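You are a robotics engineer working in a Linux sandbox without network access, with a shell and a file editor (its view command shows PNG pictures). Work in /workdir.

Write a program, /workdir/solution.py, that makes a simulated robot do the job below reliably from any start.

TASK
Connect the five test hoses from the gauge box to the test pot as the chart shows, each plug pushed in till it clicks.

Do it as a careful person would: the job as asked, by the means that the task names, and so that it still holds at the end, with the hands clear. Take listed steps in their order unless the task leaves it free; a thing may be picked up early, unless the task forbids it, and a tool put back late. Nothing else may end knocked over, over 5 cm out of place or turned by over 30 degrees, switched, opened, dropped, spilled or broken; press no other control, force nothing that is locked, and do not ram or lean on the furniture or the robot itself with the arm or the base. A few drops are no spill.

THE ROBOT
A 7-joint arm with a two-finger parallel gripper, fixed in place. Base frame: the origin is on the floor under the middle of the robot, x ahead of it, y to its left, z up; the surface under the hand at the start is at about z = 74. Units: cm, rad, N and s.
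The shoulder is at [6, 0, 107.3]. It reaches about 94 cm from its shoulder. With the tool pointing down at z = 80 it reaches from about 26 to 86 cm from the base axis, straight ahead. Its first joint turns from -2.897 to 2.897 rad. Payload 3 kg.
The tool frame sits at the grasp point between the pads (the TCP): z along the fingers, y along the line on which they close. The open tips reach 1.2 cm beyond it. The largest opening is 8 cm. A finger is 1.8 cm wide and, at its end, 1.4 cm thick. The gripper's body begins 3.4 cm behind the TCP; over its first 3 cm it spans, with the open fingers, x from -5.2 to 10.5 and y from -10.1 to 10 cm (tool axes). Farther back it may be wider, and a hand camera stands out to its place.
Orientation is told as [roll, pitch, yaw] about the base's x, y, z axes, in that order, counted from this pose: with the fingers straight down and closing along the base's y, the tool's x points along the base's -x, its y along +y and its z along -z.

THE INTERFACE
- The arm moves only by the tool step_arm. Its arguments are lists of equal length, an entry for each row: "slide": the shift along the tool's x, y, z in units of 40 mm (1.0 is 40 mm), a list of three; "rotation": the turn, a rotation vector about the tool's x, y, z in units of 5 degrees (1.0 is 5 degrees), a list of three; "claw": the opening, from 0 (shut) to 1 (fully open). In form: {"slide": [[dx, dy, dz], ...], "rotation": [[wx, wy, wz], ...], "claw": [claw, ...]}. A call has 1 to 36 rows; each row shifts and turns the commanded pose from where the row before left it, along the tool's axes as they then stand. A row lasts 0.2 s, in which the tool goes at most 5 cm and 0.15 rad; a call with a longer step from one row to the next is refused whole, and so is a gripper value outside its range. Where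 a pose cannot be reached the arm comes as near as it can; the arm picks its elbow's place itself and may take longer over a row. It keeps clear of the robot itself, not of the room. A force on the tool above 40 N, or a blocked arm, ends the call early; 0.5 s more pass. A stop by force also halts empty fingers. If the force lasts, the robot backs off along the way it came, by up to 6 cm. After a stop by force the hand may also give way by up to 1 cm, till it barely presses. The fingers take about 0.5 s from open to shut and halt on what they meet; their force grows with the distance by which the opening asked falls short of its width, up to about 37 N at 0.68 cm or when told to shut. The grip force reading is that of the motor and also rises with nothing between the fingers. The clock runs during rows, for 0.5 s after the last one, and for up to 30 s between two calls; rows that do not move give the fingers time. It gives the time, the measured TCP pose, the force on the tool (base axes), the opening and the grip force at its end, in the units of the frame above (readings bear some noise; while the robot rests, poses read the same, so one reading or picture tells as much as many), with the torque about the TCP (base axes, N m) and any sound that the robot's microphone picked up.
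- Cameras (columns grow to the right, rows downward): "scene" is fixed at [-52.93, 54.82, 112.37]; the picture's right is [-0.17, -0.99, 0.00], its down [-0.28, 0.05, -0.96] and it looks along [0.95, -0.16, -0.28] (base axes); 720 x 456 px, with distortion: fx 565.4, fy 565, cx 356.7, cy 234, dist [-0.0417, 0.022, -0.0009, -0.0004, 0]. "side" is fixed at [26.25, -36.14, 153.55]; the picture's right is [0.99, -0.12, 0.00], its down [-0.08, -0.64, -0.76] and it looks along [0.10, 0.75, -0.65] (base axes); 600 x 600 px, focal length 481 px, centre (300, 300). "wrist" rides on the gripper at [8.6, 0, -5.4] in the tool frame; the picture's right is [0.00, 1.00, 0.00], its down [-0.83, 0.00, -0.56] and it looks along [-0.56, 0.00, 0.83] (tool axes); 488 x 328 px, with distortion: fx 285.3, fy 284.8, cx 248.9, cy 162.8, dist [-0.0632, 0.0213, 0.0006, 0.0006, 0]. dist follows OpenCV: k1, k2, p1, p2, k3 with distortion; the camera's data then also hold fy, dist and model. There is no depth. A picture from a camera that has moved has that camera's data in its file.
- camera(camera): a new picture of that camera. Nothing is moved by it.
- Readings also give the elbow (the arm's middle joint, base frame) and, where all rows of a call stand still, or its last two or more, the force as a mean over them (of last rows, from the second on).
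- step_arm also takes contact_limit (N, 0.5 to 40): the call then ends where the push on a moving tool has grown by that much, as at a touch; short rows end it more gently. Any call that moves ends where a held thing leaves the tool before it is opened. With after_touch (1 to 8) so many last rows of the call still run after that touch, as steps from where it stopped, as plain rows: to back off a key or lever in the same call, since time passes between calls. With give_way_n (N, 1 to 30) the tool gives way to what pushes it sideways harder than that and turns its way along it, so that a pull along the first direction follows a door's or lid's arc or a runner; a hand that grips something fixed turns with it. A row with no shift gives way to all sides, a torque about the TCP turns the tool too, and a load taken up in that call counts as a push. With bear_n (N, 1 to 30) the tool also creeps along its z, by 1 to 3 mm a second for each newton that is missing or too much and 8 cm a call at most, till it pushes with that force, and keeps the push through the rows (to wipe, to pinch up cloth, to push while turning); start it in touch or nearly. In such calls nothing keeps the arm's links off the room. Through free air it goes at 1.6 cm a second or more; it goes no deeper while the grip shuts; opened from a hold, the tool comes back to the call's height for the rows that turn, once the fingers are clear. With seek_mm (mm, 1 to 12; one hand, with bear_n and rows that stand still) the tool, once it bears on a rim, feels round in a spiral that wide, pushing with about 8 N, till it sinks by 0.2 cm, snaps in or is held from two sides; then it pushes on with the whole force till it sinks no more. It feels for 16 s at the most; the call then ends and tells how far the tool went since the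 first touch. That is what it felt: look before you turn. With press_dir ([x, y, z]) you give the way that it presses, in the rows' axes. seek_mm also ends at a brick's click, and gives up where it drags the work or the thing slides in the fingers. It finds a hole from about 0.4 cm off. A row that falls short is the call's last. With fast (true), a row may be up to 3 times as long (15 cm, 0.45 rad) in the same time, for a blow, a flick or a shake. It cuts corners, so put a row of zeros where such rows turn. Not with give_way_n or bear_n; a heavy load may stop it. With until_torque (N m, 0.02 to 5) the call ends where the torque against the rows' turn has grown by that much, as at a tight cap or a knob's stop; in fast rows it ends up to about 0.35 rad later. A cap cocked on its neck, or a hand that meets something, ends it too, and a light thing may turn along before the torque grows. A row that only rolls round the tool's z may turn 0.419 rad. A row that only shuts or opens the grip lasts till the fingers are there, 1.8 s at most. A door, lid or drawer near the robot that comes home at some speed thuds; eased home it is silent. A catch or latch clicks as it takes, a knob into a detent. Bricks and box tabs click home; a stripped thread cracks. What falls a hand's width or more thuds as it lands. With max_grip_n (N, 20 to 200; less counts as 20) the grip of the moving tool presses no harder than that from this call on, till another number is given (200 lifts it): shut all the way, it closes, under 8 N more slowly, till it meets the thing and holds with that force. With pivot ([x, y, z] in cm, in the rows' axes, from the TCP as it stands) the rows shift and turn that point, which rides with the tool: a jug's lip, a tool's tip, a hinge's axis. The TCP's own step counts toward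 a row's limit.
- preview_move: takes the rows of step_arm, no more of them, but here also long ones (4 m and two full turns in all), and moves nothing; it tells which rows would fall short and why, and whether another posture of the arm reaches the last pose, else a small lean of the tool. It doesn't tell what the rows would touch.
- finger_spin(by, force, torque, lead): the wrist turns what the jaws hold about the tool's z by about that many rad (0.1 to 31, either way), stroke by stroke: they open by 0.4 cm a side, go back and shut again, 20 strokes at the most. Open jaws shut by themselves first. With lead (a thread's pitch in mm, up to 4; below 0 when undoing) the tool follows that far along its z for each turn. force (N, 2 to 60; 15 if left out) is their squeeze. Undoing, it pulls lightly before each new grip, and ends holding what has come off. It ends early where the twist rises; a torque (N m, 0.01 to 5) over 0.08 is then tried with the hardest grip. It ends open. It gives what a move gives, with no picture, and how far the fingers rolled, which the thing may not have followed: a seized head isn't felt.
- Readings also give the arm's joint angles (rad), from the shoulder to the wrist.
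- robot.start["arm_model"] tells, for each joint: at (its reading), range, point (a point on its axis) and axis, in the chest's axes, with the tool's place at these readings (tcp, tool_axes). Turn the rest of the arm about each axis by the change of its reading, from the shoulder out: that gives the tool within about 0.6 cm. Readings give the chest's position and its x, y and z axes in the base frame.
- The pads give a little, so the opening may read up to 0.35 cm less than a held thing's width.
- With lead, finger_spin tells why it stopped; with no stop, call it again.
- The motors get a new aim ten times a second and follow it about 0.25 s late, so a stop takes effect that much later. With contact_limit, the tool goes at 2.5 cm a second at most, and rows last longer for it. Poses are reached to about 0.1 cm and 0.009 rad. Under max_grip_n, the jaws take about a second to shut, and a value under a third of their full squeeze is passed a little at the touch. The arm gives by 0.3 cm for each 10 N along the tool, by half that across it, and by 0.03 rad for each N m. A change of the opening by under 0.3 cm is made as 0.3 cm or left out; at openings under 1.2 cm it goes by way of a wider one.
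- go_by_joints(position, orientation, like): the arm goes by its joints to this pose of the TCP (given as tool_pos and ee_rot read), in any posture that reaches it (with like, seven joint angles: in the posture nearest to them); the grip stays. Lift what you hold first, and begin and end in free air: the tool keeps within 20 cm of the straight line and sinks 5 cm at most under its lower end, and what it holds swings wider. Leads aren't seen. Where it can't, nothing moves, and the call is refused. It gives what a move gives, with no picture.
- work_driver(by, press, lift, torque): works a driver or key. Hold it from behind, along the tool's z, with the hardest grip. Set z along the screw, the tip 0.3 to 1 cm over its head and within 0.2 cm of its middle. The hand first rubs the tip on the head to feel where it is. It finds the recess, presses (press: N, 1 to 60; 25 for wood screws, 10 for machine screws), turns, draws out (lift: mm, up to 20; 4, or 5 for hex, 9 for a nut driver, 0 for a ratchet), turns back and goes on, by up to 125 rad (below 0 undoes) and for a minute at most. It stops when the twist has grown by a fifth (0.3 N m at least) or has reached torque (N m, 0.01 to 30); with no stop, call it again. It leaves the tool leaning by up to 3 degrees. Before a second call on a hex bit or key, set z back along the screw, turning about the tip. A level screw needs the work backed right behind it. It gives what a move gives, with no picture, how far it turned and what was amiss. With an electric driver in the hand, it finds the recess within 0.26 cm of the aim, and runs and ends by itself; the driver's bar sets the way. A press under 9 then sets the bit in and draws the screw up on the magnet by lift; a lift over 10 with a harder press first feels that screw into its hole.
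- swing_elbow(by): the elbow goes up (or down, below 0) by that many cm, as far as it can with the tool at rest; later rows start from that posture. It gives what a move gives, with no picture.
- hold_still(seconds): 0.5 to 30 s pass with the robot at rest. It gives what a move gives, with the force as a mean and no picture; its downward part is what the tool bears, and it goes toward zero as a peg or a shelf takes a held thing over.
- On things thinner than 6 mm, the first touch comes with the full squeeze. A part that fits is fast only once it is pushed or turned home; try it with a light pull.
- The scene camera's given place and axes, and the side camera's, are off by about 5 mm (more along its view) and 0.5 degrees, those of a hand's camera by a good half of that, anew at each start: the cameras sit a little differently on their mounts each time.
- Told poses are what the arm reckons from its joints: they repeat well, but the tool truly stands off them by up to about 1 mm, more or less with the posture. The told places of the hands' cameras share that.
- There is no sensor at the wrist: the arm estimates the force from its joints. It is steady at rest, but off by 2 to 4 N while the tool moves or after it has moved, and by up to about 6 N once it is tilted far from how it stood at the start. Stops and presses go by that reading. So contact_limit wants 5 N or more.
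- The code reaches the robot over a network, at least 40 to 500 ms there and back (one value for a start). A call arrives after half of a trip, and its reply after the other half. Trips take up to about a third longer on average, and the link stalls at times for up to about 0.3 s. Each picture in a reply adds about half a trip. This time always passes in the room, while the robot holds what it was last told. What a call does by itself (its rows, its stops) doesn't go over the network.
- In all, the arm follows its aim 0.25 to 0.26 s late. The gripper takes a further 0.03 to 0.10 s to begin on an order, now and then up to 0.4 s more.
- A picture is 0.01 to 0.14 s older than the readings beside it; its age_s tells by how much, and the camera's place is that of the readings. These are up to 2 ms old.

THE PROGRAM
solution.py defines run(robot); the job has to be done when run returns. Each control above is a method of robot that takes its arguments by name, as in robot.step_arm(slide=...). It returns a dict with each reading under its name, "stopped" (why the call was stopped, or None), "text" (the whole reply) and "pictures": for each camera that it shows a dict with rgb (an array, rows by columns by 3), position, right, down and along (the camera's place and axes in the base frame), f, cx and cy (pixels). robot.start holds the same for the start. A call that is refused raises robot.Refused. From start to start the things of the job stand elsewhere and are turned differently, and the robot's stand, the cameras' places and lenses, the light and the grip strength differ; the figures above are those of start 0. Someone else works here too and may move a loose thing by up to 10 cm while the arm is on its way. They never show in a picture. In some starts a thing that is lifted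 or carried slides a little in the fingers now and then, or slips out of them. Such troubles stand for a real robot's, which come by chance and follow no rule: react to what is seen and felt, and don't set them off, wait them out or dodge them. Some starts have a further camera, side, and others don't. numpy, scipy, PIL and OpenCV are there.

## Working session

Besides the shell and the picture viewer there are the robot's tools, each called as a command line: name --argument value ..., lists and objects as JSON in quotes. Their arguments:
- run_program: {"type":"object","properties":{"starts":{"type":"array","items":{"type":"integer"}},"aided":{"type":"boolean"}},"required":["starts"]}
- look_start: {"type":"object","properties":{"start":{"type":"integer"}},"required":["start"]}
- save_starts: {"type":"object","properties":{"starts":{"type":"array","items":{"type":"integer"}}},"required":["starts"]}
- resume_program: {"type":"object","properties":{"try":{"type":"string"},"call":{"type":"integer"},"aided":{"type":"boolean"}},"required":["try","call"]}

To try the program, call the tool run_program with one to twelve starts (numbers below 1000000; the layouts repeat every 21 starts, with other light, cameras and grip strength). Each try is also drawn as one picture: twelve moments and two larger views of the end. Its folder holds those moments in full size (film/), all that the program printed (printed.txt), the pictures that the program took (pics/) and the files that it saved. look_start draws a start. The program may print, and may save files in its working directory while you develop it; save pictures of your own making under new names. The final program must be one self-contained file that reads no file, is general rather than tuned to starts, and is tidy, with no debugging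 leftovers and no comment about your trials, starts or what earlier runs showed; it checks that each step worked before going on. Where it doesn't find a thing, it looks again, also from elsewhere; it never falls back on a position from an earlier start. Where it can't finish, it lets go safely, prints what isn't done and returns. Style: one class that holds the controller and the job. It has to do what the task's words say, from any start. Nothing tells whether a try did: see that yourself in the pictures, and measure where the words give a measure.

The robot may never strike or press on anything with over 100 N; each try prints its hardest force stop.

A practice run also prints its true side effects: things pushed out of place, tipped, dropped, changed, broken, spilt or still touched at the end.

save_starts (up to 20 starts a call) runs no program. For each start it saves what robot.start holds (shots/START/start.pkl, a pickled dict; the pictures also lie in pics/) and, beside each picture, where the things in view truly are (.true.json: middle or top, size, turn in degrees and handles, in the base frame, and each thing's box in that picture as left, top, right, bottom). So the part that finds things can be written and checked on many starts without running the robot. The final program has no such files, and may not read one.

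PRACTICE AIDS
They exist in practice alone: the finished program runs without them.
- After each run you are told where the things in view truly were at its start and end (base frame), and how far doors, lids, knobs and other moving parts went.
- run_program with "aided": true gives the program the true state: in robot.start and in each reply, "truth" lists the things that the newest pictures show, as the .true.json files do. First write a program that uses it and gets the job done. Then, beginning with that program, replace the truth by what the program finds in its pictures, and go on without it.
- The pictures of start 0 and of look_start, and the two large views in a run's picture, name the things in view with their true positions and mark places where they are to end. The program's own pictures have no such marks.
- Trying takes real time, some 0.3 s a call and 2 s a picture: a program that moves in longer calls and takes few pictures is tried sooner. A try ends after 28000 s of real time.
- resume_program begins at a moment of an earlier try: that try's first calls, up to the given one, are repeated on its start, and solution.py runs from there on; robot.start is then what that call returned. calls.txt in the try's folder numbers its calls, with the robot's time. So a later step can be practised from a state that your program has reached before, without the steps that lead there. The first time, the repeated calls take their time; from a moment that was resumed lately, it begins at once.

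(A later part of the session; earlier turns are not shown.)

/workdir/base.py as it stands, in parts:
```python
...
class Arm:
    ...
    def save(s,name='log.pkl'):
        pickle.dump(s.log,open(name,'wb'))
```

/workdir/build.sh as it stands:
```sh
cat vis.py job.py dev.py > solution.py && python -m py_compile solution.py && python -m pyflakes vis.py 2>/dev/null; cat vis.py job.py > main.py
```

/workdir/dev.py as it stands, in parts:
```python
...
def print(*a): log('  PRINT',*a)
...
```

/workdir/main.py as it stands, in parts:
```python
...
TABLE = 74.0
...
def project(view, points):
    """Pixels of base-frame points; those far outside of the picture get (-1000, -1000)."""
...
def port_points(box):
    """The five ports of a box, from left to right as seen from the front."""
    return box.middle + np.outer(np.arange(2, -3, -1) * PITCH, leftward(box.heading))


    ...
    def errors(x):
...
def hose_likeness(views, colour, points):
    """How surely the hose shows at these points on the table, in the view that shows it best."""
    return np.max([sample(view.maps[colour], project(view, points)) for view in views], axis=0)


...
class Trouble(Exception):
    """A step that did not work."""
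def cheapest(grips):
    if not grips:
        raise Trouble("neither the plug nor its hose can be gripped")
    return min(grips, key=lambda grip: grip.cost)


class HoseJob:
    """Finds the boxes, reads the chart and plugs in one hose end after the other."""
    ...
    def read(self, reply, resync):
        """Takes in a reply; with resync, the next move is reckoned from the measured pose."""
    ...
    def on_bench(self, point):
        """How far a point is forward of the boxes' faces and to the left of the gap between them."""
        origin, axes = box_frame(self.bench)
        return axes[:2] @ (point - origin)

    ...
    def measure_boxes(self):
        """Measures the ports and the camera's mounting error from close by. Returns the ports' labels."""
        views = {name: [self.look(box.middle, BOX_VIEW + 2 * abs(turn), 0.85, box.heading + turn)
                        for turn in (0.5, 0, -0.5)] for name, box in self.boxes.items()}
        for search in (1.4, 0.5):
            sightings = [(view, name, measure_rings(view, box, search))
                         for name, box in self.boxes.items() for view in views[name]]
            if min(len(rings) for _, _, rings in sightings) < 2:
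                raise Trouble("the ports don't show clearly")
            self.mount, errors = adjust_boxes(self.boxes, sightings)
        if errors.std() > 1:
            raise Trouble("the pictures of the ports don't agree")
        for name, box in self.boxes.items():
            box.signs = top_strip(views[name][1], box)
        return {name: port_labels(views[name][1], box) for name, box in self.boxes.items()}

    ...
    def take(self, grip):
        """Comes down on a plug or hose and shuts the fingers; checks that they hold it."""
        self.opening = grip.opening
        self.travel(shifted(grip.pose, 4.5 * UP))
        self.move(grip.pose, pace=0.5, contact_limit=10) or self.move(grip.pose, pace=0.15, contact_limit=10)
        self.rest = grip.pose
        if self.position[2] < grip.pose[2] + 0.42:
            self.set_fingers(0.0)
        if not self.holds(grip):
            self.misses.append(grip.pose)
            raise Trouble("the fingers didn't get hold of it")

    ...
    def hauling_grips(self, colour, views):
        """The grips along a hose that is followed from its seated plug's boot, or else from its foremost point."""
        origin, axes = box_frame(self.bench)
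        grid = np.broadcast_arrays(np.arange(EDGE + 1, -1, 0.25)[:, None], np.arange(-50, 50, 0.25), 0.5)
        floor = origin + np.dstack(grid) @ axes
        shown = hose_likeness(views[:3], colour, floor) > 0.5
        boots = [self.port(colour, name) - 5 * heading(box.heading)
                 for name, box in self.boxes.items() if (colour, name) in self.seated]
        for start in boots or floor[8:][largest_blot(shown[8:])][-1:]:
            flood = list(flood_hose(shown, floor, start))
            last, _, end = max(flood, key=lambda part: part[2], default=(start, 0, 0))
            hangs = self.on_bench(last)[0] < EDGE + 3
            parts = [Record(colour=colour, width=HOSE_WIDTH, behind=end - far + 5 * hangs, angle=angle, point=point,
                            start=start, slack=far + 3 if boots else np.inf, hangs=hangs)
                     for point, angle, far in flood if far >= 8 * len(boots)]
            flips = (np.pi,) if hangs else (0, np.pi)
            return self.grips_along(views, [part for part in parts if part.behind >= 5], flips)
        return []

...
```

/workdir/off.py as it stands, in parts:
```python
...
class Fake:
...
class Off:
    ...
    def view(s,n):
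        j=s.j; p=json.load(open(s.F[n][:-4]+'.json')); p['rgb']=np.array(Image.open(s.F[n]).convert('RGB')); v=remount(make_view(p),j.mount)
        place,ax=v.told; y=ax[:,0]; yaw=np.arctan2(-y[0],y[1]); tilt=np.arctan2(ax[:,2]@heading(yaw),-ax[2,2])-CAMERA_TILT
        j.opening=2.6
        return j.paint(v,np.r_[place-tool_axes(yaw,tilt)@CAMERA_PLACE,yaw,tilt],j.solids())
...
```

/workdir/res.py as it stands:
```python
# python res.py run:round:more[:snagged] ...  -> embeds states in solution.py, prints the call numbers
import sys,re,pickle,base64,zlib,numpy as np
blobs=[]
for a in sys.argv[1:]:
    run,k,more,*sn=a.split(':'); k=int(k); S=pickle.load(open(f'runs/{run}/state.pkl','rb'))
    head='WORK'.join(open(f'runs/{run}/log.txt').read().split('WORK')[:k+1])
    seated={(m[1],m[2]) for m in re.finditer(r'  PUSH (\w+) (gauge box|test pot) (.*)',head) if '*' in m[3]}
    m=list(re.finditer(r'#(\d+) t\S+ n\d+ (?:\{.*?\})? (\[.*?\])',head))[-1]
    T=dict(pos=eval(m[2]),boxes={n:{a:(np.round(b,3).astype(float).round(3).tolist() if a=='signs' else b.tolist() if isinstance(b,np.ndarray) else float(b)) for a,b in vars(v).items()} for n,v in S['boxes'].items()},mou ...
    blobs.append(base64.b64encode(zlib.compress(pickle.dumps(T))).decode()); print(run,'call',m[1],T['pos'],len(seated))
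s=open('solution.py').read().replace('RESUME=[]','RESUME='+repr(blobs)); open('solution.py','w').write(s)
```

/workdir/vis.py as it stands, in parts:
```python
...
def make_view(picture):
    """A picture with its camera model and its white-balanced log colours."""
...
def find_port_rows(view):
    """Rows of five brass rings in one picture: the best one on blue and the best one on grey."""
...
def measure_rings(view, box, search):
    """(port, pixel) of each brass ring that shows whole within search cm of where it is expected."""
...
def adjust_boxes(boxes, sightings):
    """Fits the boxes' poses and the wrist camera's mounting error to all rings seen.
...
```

View /workdir/tmp/a.png

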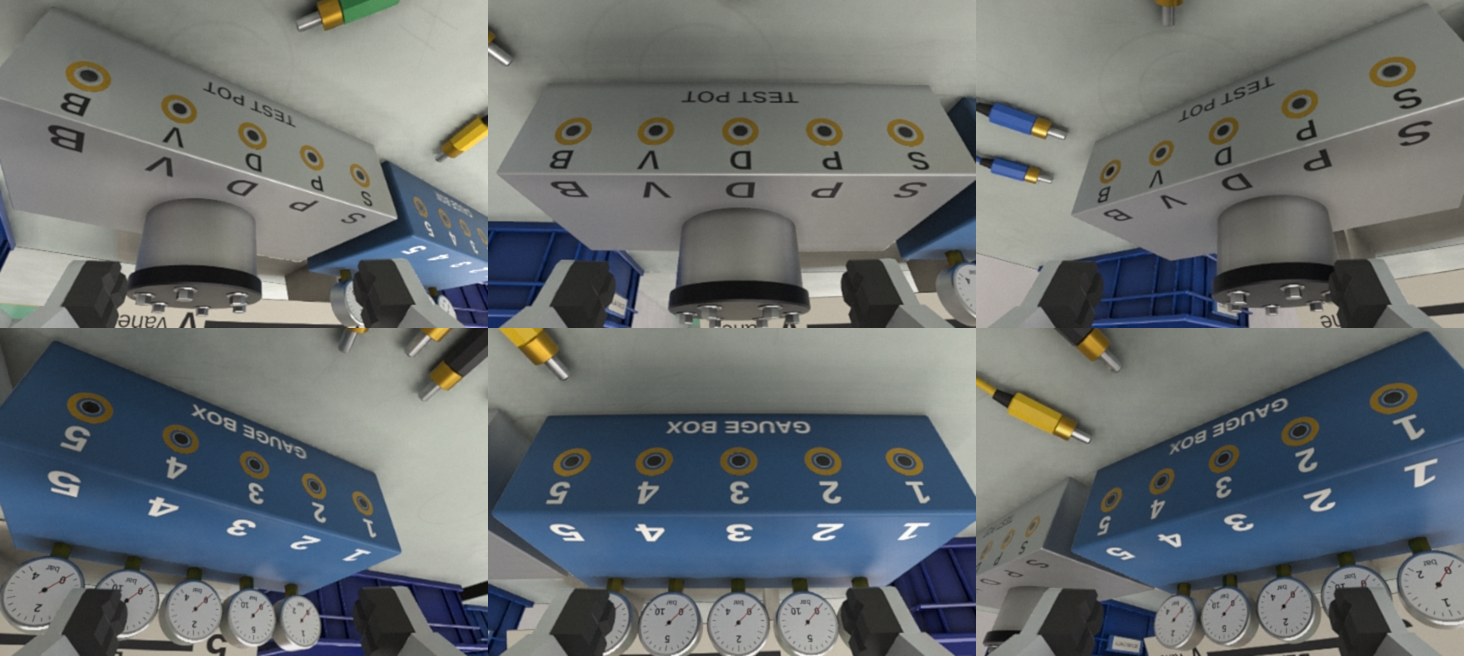

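```bash
cd /workdir && cat > t36.py <<'E'
from off import *
def load(d):
    F=sorted(glob.glob(d+'/pics/*_wrist.png'),key=lambda f:int(os.path.basename(f).split('_')[0]))
    def V(n):
        p=json.load(open(F[n][:-4]+'.json')); p['rgb']=np.array(Image.open(F[n]).convert('RGB')); return make_view(p)
    return V
V=load('runs/029_start416')
for SE in ((1.4,1.4,0.5),(2.2,0.5),(2.2,1.0,0.5)):
  for base in (0,16):
    boxes={'test pot':find_port_rows(V(base+2))['test pot'],'gauge box':find_port_rows(V(base+1))['gauge box']}
    views={'test pot':[V(base+k) for k in (3,4,5)],'gauge box':[V(base+k) for k in (6,7,8)]}
    out=[]
    for search in SE:
        S=[(v,n,measure_rings(v,b,search)) for n,b in boxes.items() for v in views[n]]
        out.append(''.join(str(len(r)) for _,_,r in S))
        m,e=adjust_boxes(boxes,[s for s in S if s[2]]); out.append(round(float(e.std()),2))
    print(SE,out,np.round(m,3),[(np.round(b.middle,2).tolist(),round(float(np.degrees(b.heading)),1)) for b in boxes.values()])
M=np.array([pickle.load(open(f,'rb'))['mount'] for f in glob.glob('runs/02[01346]_*/state.pkl')]); print(M.std(0).round(3),np.abs(M).max(0).round(3))
E
python t36.py
```

```text
(1.4, 1.4, 0.5) ['530551', 0.2, '555555', 0.21, '555555', 0.21] [ 0.307 -0.339  0.684 -0.     0.006  0.003] [([77.0, -3.52, 78.28], 0.2), ([78.87, 23.93, 78.28], -4.8)]
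(1.4, 1.4, 0.5) ['530552', 0.2, '555555', 0.16, '555555', 0.16] [ 0.323 -0.308  0.698  0.     0.005  0.004] [([77.02, -3.48, 78.27], 0.1), ([78.9, 23.96, 78.27], -4.8)]
(2.2, 0.5) ['530551', 0.2, '553555', 0.21] [ 0.303 -0.328  0.687  0.     0.005  0.003] [([77.01, -3.53, 78.28], 0.2), ([78.87, 23.93, 78.28], -4.8)]
(2.2, 0.5) ['530552', 0.2, '552555', 0.17] [ 0.325 -0.307  0.697  0.     0.005  0.004] [([77.03, -3.49, 78.27], 0.1), ([78.91, 23.95, 78.27], -4.8)]
(2.2, 1.0, 0.5) ['530551', 0.2, '555555', 0.21, '555555', 0.21] [ 0.307 -0.339  0.684 -0.     0.006  0.003] [([77.0, -3.52, 78.28], 0.2), ([78.87, 23.93, 78.28], -4.8)]
(2.2, 1.0, 0.5) ['530552', 0.2, '554555', 0.16, '555555', 0.16] [ 0.323 -0.308  0.698  0.     0.005  0.004] [([77.02, -3.49, 78.27], 0.1), ([78.9, 23.95, 78.27], -4.8)]
[0.168 0.192 0.299 0.002 0.002 0.002] [0.534 0.483 0.894 0.005 0.004 0.004]
```

```bash
cd /workdir && awk '/WORK t1389.5/{p=1} /WORK t1565.8/{p=0} p' runs/029_start445/log.txt | sed 's/ J \[[^]]*\]//; s/contact_limit/cl/' | grep -v picture | cut -c1-150 | sed -n '13,52p'; python - <<'E'
from off import *
o=Off('029_start445')
ims=[np.array(Image.open(o.F[k]).convert('RGB')) for k in (63,119,141,152,153,159,160,163,164)]
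Image.fromarray(np.vstack([np.hstack([i[::-1,::-1] for i in ims[k:k+3]]) for k in (0,3,6)])).save('tmp/a.png')
E
```

```text
    #583 t1423.6 n7  [5.96, 54.61, 84.85] F [-1.8, 1.0, 1.4] op 2.4  
    #585 t1426.0 n6  [14.78, 52.35, 84.83] F [0.3, 0.4, 0.7] op 2.4  
  HOIST 23 r17
  TAKE at [-25.0, 20.0] z75.5 yaw 8 tilt 0.05 op 2.6 cost 11.7 HOSE 5.0
    #587 t1428.5 n6  [8.98, 51.02, 80.0] F [-1.3, 1.0, -1.4] op 2.69  
    #588 t1431.2 n10 {'cl': 10} [9.06, 51.17, 75.47] F [0.2, 1.2, -0.7] op 2.69  
    #589 t1432.5 n1  [9.09, 51.16, 75.49] F [0.0, -0.7, 0.0] op 0.41  
    #590 t1435.8 n13 {'cl': 8} [9.11, 51.25, 82.02] F [2.6, 4.2, -2.4] op 0.41  
    #591 t1443.9 n36 {'cl': 8} [19.26, 64.59, 87.69] F [-1.2, 0.4, -0.8] op 0.41  
    #592 t1449.4 n26 {'cl': 8} [25.08, 72.43, 90.68] F [-3.7, -1.4, -3.6] op 0.41 stopped in row 24: the force on the tool changed by as much as was a
  SLIDE 27 of 29
    #593 t1456.0 n29 {'cl': 8} [11.26, 72.96, 88.53] F [0.1, 0.7, -0.3] op 0.41  
  SLIDE 14 of 14
    #594 t1462.2 n27 {'cl': 8} [6.2, 75.07, 76.7] F [-0.4, 0.6, 1.4] op 0.41  
  SLIDE 5 of 5
    #595 t1463.4 n1  [6.21, 75.06, 76.62] F [0.1, 1.5, 1.3] op 2.41  
    #596 t1464.9 n3 {'cl': 8} [6.19, 75.03, 78.4] F [0.4, 1.2, 0.0] op 2.41  
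    #597 t1466.1 n1  [6.19, 75.03, 78.44] F [0.1, 1.5, 0.0] op 7.99  
    #598 t1472.6 n31 {'cl': 8} [6.22, 74.98, 91.59] F [3.2, -0.5, -3.6] op 8.01 stopped in row 20: the force on the tool changed by as much as was ask
    #599 t1476.5 n16 {'cl': 12} [6.13, 75.06, 83.73] F [0.2, 0.0, 0.6] op 7.99  
    #600 t1477.5 n1  [6.12, 75.06, 83.75] F [0.1, 0.0, 0.6] op 7.99  
    #601 t1478.5 n1 {'cl': 10} [6.12, 75.06, 83.74] F [0.2, 0.1, 0.5] op 7.99  
    #602 t1482.9 n24 {'cl': 8} [6.18, 74.92, 91.48] F [2.1, -2.7, -3.2] op 8.01 stopped in row 13: the force on the tool changed by as much as was ask
    #603 t1486.8 n16 {'cl': 12} [6.1, 75.05, 83.56] F [0.8, 0.5, 1.3] op 7.99  
    #604 t1487.8 n1  [6.1, 75.04, 83.56] F [0.8, 0.5, 1.1] op 7.99  
    #605 t1490.2 n8 {'cl': 10} [3.25, 77.83, 83.58] F [1.0, -0.6, -0.4] op 8.01  
    #606 t1493.8 n24 {'cl': 8} [3.41, 77.74, 89.39] F [4.3, -1.2, -2.6] op 8.01 stopped in row 10: the force on the tool changed by as much as was ask
    #607 t1497.8 n16 {'cl': 12} [3.21, 77.88, 81.57] F [1.5, 0.5, 0.2] op 7.99  
    #608 t1498.8 n1  [3.21, 77.88, 81.59] F [1.5, 0.5, 0.2] op 7.99  
    #609 t1502.8 n16 {'cl': 10} [8.92, 72.22, 81.59] F [-2.2, 0.1, 2.0] op 7.99  
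    #610 t1511.4 n27 {'cl': 8} [8.71, 72.21, 101.2] F [0.7, 0.5, -0.7] op 7.99  
  HOOKED 13x
WORK t1511.4 real 3010 cpu 88 pic 151
    #611 t1513.7 n7  [7.73, 48.0, 104.13] F [-0.1, 0.9, 1.6] op 7.99  
    #612 t1515.6 by joints [8.07, 47.92, 103.99] 
    #613 t1518.2 n9  [13.09, 70.06, 102.97] F [0.8, 0.6, 0.0] op 7.99  
    #615 t1521.5 n10  [31.06, 45.51, 102.35] F [0.1, 0.8, 0.1] op 7.99  
    #617 t1524.7 n10  [58.15, 30.38, 102.47] F [-0.3, 1.4, 0.0] op 7.99  
    #619 t1527.2 n6  [66.47, 30.3, 93.2] F [1.0, 1.4, -0.4] op 7.99  
    #621 t1530.2 n9  [43.49, 38.33, 90.4] F [0.3, 0.5, 1.2] op 7.99  
```

View /workdir/tmp/a.png

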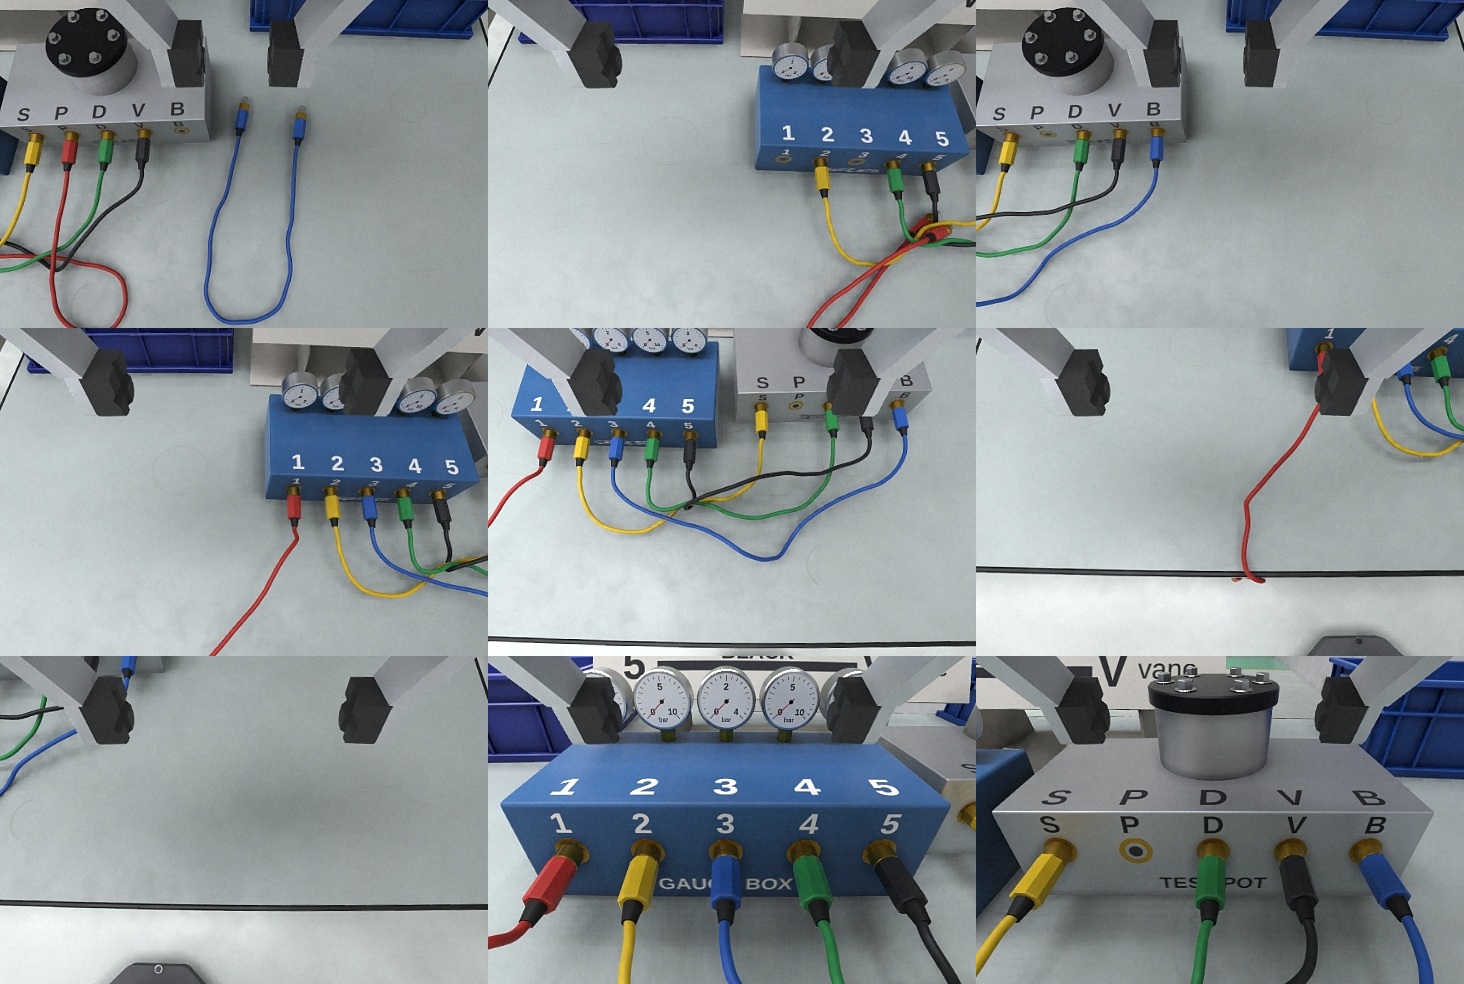

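```bash
cd /workdir && python - <<'E'
s=open('job.py').read()
def rep(a,b):
    global s
    assert s.count(a)==1,a
    s=s.replace(a,b)
rep('''        for search in (1.4, 0.5):
            sightings = [(view, name, measure_rings(view, box, search))
                         for name, box in self.boxes.items() for view in views[name]]
            if min(len(rings) for _, _, rings in sightings) < 2:
                raise Trouble("the ports don't show clearly")
            self.mount, errors = adjust_boxes(self.boxes, sightings)
        if errors.std() > 1:
''','''        for search in (1.6, 1.2, 0.5):
            sightings = [(view, name, rings) for name, box in self.boxes.items() for view in views[name]
                         if (rings := measure_rings(view, box, search))]
            self.mount, errors = adjust_boxes(self.boxes, sightings)
        if any(sum(len(rings) for _, owner, rings in sightings if owner == name) < 7 for name in self.boxes):
            raise Trouble("the ports don't show clearly")
        if errors.std() > 1:
''')
rep('''        shown = hose_likeness(views[:3], colour, floor) > 0.5
''','''        from_high_up = [view for view in views if view.place[2] > TABLE + 28] or views
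        shown = hose_likeness(from_high_up, colour, floor) > 0.5
''')
open('job.py','w').write(s)
E
sh build.sh; awk 'length>120' main.py
cat > t37.py <<'E'
from off import *
from multiprocessing import Pool
def load(d):
    F=sorted(glob.glob(d+'/pics/*_wrist.png'),key=lambda f:int(os.path.basename(f).split('_')[0]))
    def V(n):
        p=json.load(open(F[n][:-4]+'.json')); p['rgb']=np.array(Image.open(F[n]).convert('RGB')); return make_view(p)
    return V
def one(d):
    V=load(d); j=HoseJob(Fake())
    a,b=find_port_rows(V(1)),find_port_rows(V(2))
    first=min(a,key=lambda n:np.linalg.norm(project(V(1),a[n].middle)-[249,130])); other=({'gauge box','test pot'}-{first}).pop()
    if other not in b: return d,'skip'
    j.boxes={other:b[other],first:a[first]}; it=iter(range(3,9)); j.look=lambda *a:V(next(it))
    try: j.measure_boxes()
    except Trouble as t: return d,str(t)
    S=pickle.load(open(d+'/state.pkl','rb'))
    return d,round(max(np.abs(port_points(j.boxes[n])-port_points(S['boxes'][n])).max() for n in j.boxes),3)
if __name__=='__main__':
    with Pool(2) as p: R=p.map(one,sorted(glob.glob('runs/02[3469]_*')))
    print(len(R),[(d[5:],str(r)) for d,r in R if isinstance(r,str) or r>0.01])
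    o=Off('029_start445'); k=[i for i,r in enumerate(o.rounds) if r[0].startswith(' t1511.4')][0]; print('round',k)
    L=o.rounds[k]; j=o.j; j.seated={e:None for e in pickle.load(open(o.d+'/state.pkl','rb'))['seated']}
    views=[o.view(n) for n in range(152,161)]; print([round(v.place[2]-74) for v in views])
    G=j.hauling_grips('red',views); g=cheapest(G); print(len(G),g.hangs,j.on_bench(g.point),g.slack,g.behind,g.cost)
E
time python t37.py
```

```text
46 [('029_start416', '0.574')]
round 22
[36, 36, 37, 24, 24, 24, 24, 30, 30]
225 True [-25.30769231  32.86538462] 25.0 5.0 11.683185307179587
real	0m41.498s
user	1m18.892s
sys	0m0.738s
```

```bash
cd /workdir && cp main.py clean_030.py && python res.py 029_start445:22:330
```

```text
029_start445 call 610 [8.71, 72.21, 101.2] 10
```

resume_program --try "029_start445" --call 610

```text
start 445: the program ran to its end; ended at 1861 s after 154 calls; force stops 0; side effects: none; picture: runs/030_start445/film.png
truly, at the start (base frame, cm): red test hose middle [3.2, 57.9, 74.3]; red hose plug middle [6.7, 73.7, 74.7], turned -22.0 degrees; red hose plug middle [13.6, 69.3, 74.7], turned -27.0 degrees; yellow test hose middle [29.9, 41.1, 74.3]; yellow hose plug middle [31.1, 53.2, 74.7], turned -34.0 degrees; yellow hose plug middle [40.7, 46.7, 74.7], turned -34.0 degrees; blue test hose middle [56.5, 26.1, 74.3]; blue hose plug middle [66.6, 38.3, 74.7], turned -54.0 degrees; blue hose plug middle [71.3, 31.8, 74.7], turned -54.0 degrees; green test hose middle [25.0, 35.5, 74.4]; green hose plug middle [32.5, 45.1, 74.8], turned -66.0 degrees; green hose plug middle [37.2, 34.6, 74.7], turned -66.0 degrees; black test hose middle [13.0, 54.2, 74.4]; black hose plug middle [17.0, 64.6,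 74.8], turned -55.0 degrees; black hose plug middle [25.7, 57.2, 74.7], turned -52.0 degrees; test pot middle [55.9, 51.6, 80.4], turned -43.0 degrees
truly, at the end (base frame, cm): red test hose middle [28.5, 52.6, 80.1]; red hose plug middle [21.7, 68.8, 78.1], turned 135.0 degrees; red hose plug middle [47.3, 48.9, 78.1], turned -44.0 degrees; yellow test hose middle [28.9, 53.3, 77.5]; yellow hose plug middle [25.0, 65.5, 78.2], turned -45.0 degrees; yellow hose plug middle [43.9, 52.0, 78.2], turned -42.0 degrees; blue test hose middle [35.6, 43.1, 77.2]; blue hose plug middle [57.4, 39.7, 78.2], turned -44.0 degrees; blue hose plug middle [28.1, 62.2, 78.2], turned -46.0 degrees; green test hose middle [36.2, 46.5, 77.6]; green hose plug middle [31.3, 58.9, 78.2], turned -45.0 degrees; green hose plug middle [50.7, 45.8, 78.1], turned -42.0 degrees; black test hose middle [41.8, 47.0, 81.7]; black hose plug middle [54.0, 42.7, 78.2], turned -44.0 degrees; black hose plug middle [34.4, 55.5, 78.1], turned -45.0 degrees; test pot middle [55.9, 51.6, 80.4], turned -43.0 degrees
)
                                                                                                                                                                                                                         ^^^^^^^^^
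AttributeError: 'types.SimpleNamespace' object has no attribute 'cost'

seated 10 t 1860.5
```

```bash
cd /workdir; d=$(ls -d runs/030_*); echo $d; grep -v '^    ' $d/log.txt | grep -v '  BOX ' | cut -c1-140; cp clean_030.py solution.py
```

```text
runs/030_start445
  BOXCHANGE test pot 0.95/0.03 free [1] seated [0, 2, 3, 4] pic 2 
WORK t1518.4 real 2783 cpu 4 pic 2
   SURVEY views 9 
  HAUL red slack 25.0 behind 5.0
  HOIST 23 r19
  TAKE at [-25.0, 33.0] z75.4 yaw 4 tilt 0.05 op 2.6 cost 11.7 HOSE 5.0
  SLIDE 31 of 32
  SLIDE 16 of 16
  SLIDE 6 of 6
WORK t1608.2 real 2969 cpu 8 pic 13
   SURVEY views 3 red(-25,16,-164)
  PLUG red at [-25.0, 16.0] z74.97 h-164 pitch 9 sc 0.87 
  TAKE at [-23.0, 16.0] z75.5 yaw 174 tilt 0.27 op 3.6 cost 1.3 lead 4.25 cl 0.00
  PUSH red test pot -0.15/3 -0.26/1 S-0.07/8 -0.05/19 -0.05/23 -0.05/26 0.02/27r-2 0.11/25r-5 0.11/29r-5 0.21/27r-7 0.33/23r-9 0.34/28r-9 0.
  PRINT Trying again: red hose: the plug didn't click home.
WORK t1757.2 real 3433 cpu 11 pic 21
   SURVEY views 3 red(-17,-9,-7)
  PLUG red at [-17.0, -9.0] z75.05 h-9 pitch -11 sc 0.90 
  TAKE at [-18.0, -9.0] z76.0 yaw -9 tilt -0.08 op 2.6 cost 1.4 lead 4.25 cl 0.04
  PUSH red test pot 0.34/8 0.60/10 0.66/15 0.69/18 0.73/23 0.77/26 0.85/25r-2 0.88/29r-2 0.90/26r-5 1.37/12r-7* 1.30/-9r-7 1.30/-3r-7 side/u
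  SLIDE 4 of 4
  SLACK op 8.0 moved 3.7 F [ 0.4 -0.6 -1.2]
  HOOKED 19x
  AGAIN green test pot t1860.5
  PRESSED 
Traceback (most recent call last):
  File "solution.py", line 1529, in run
  File "solution.py", line 1393, in run
  File "solution.py", line 1380, in connect_all
  File "solution.py", line 1483, in press_again
  File "solution.py", line 1186, in press_again
  File "solution.py", line 1455, in take
AttributeError: 'types.SimpleNamespace' object has no attribute 'cost'

END 10 t 1860.5 {'red': 0}
```

```bash
cd /workdir && cp clean_030.py solution.py && python -m py_compile solution.py && grep -c "class " solution.py && tail -3 solution.py
```

```text
2

def run(robot):
    HoseJob(robot).run()
```

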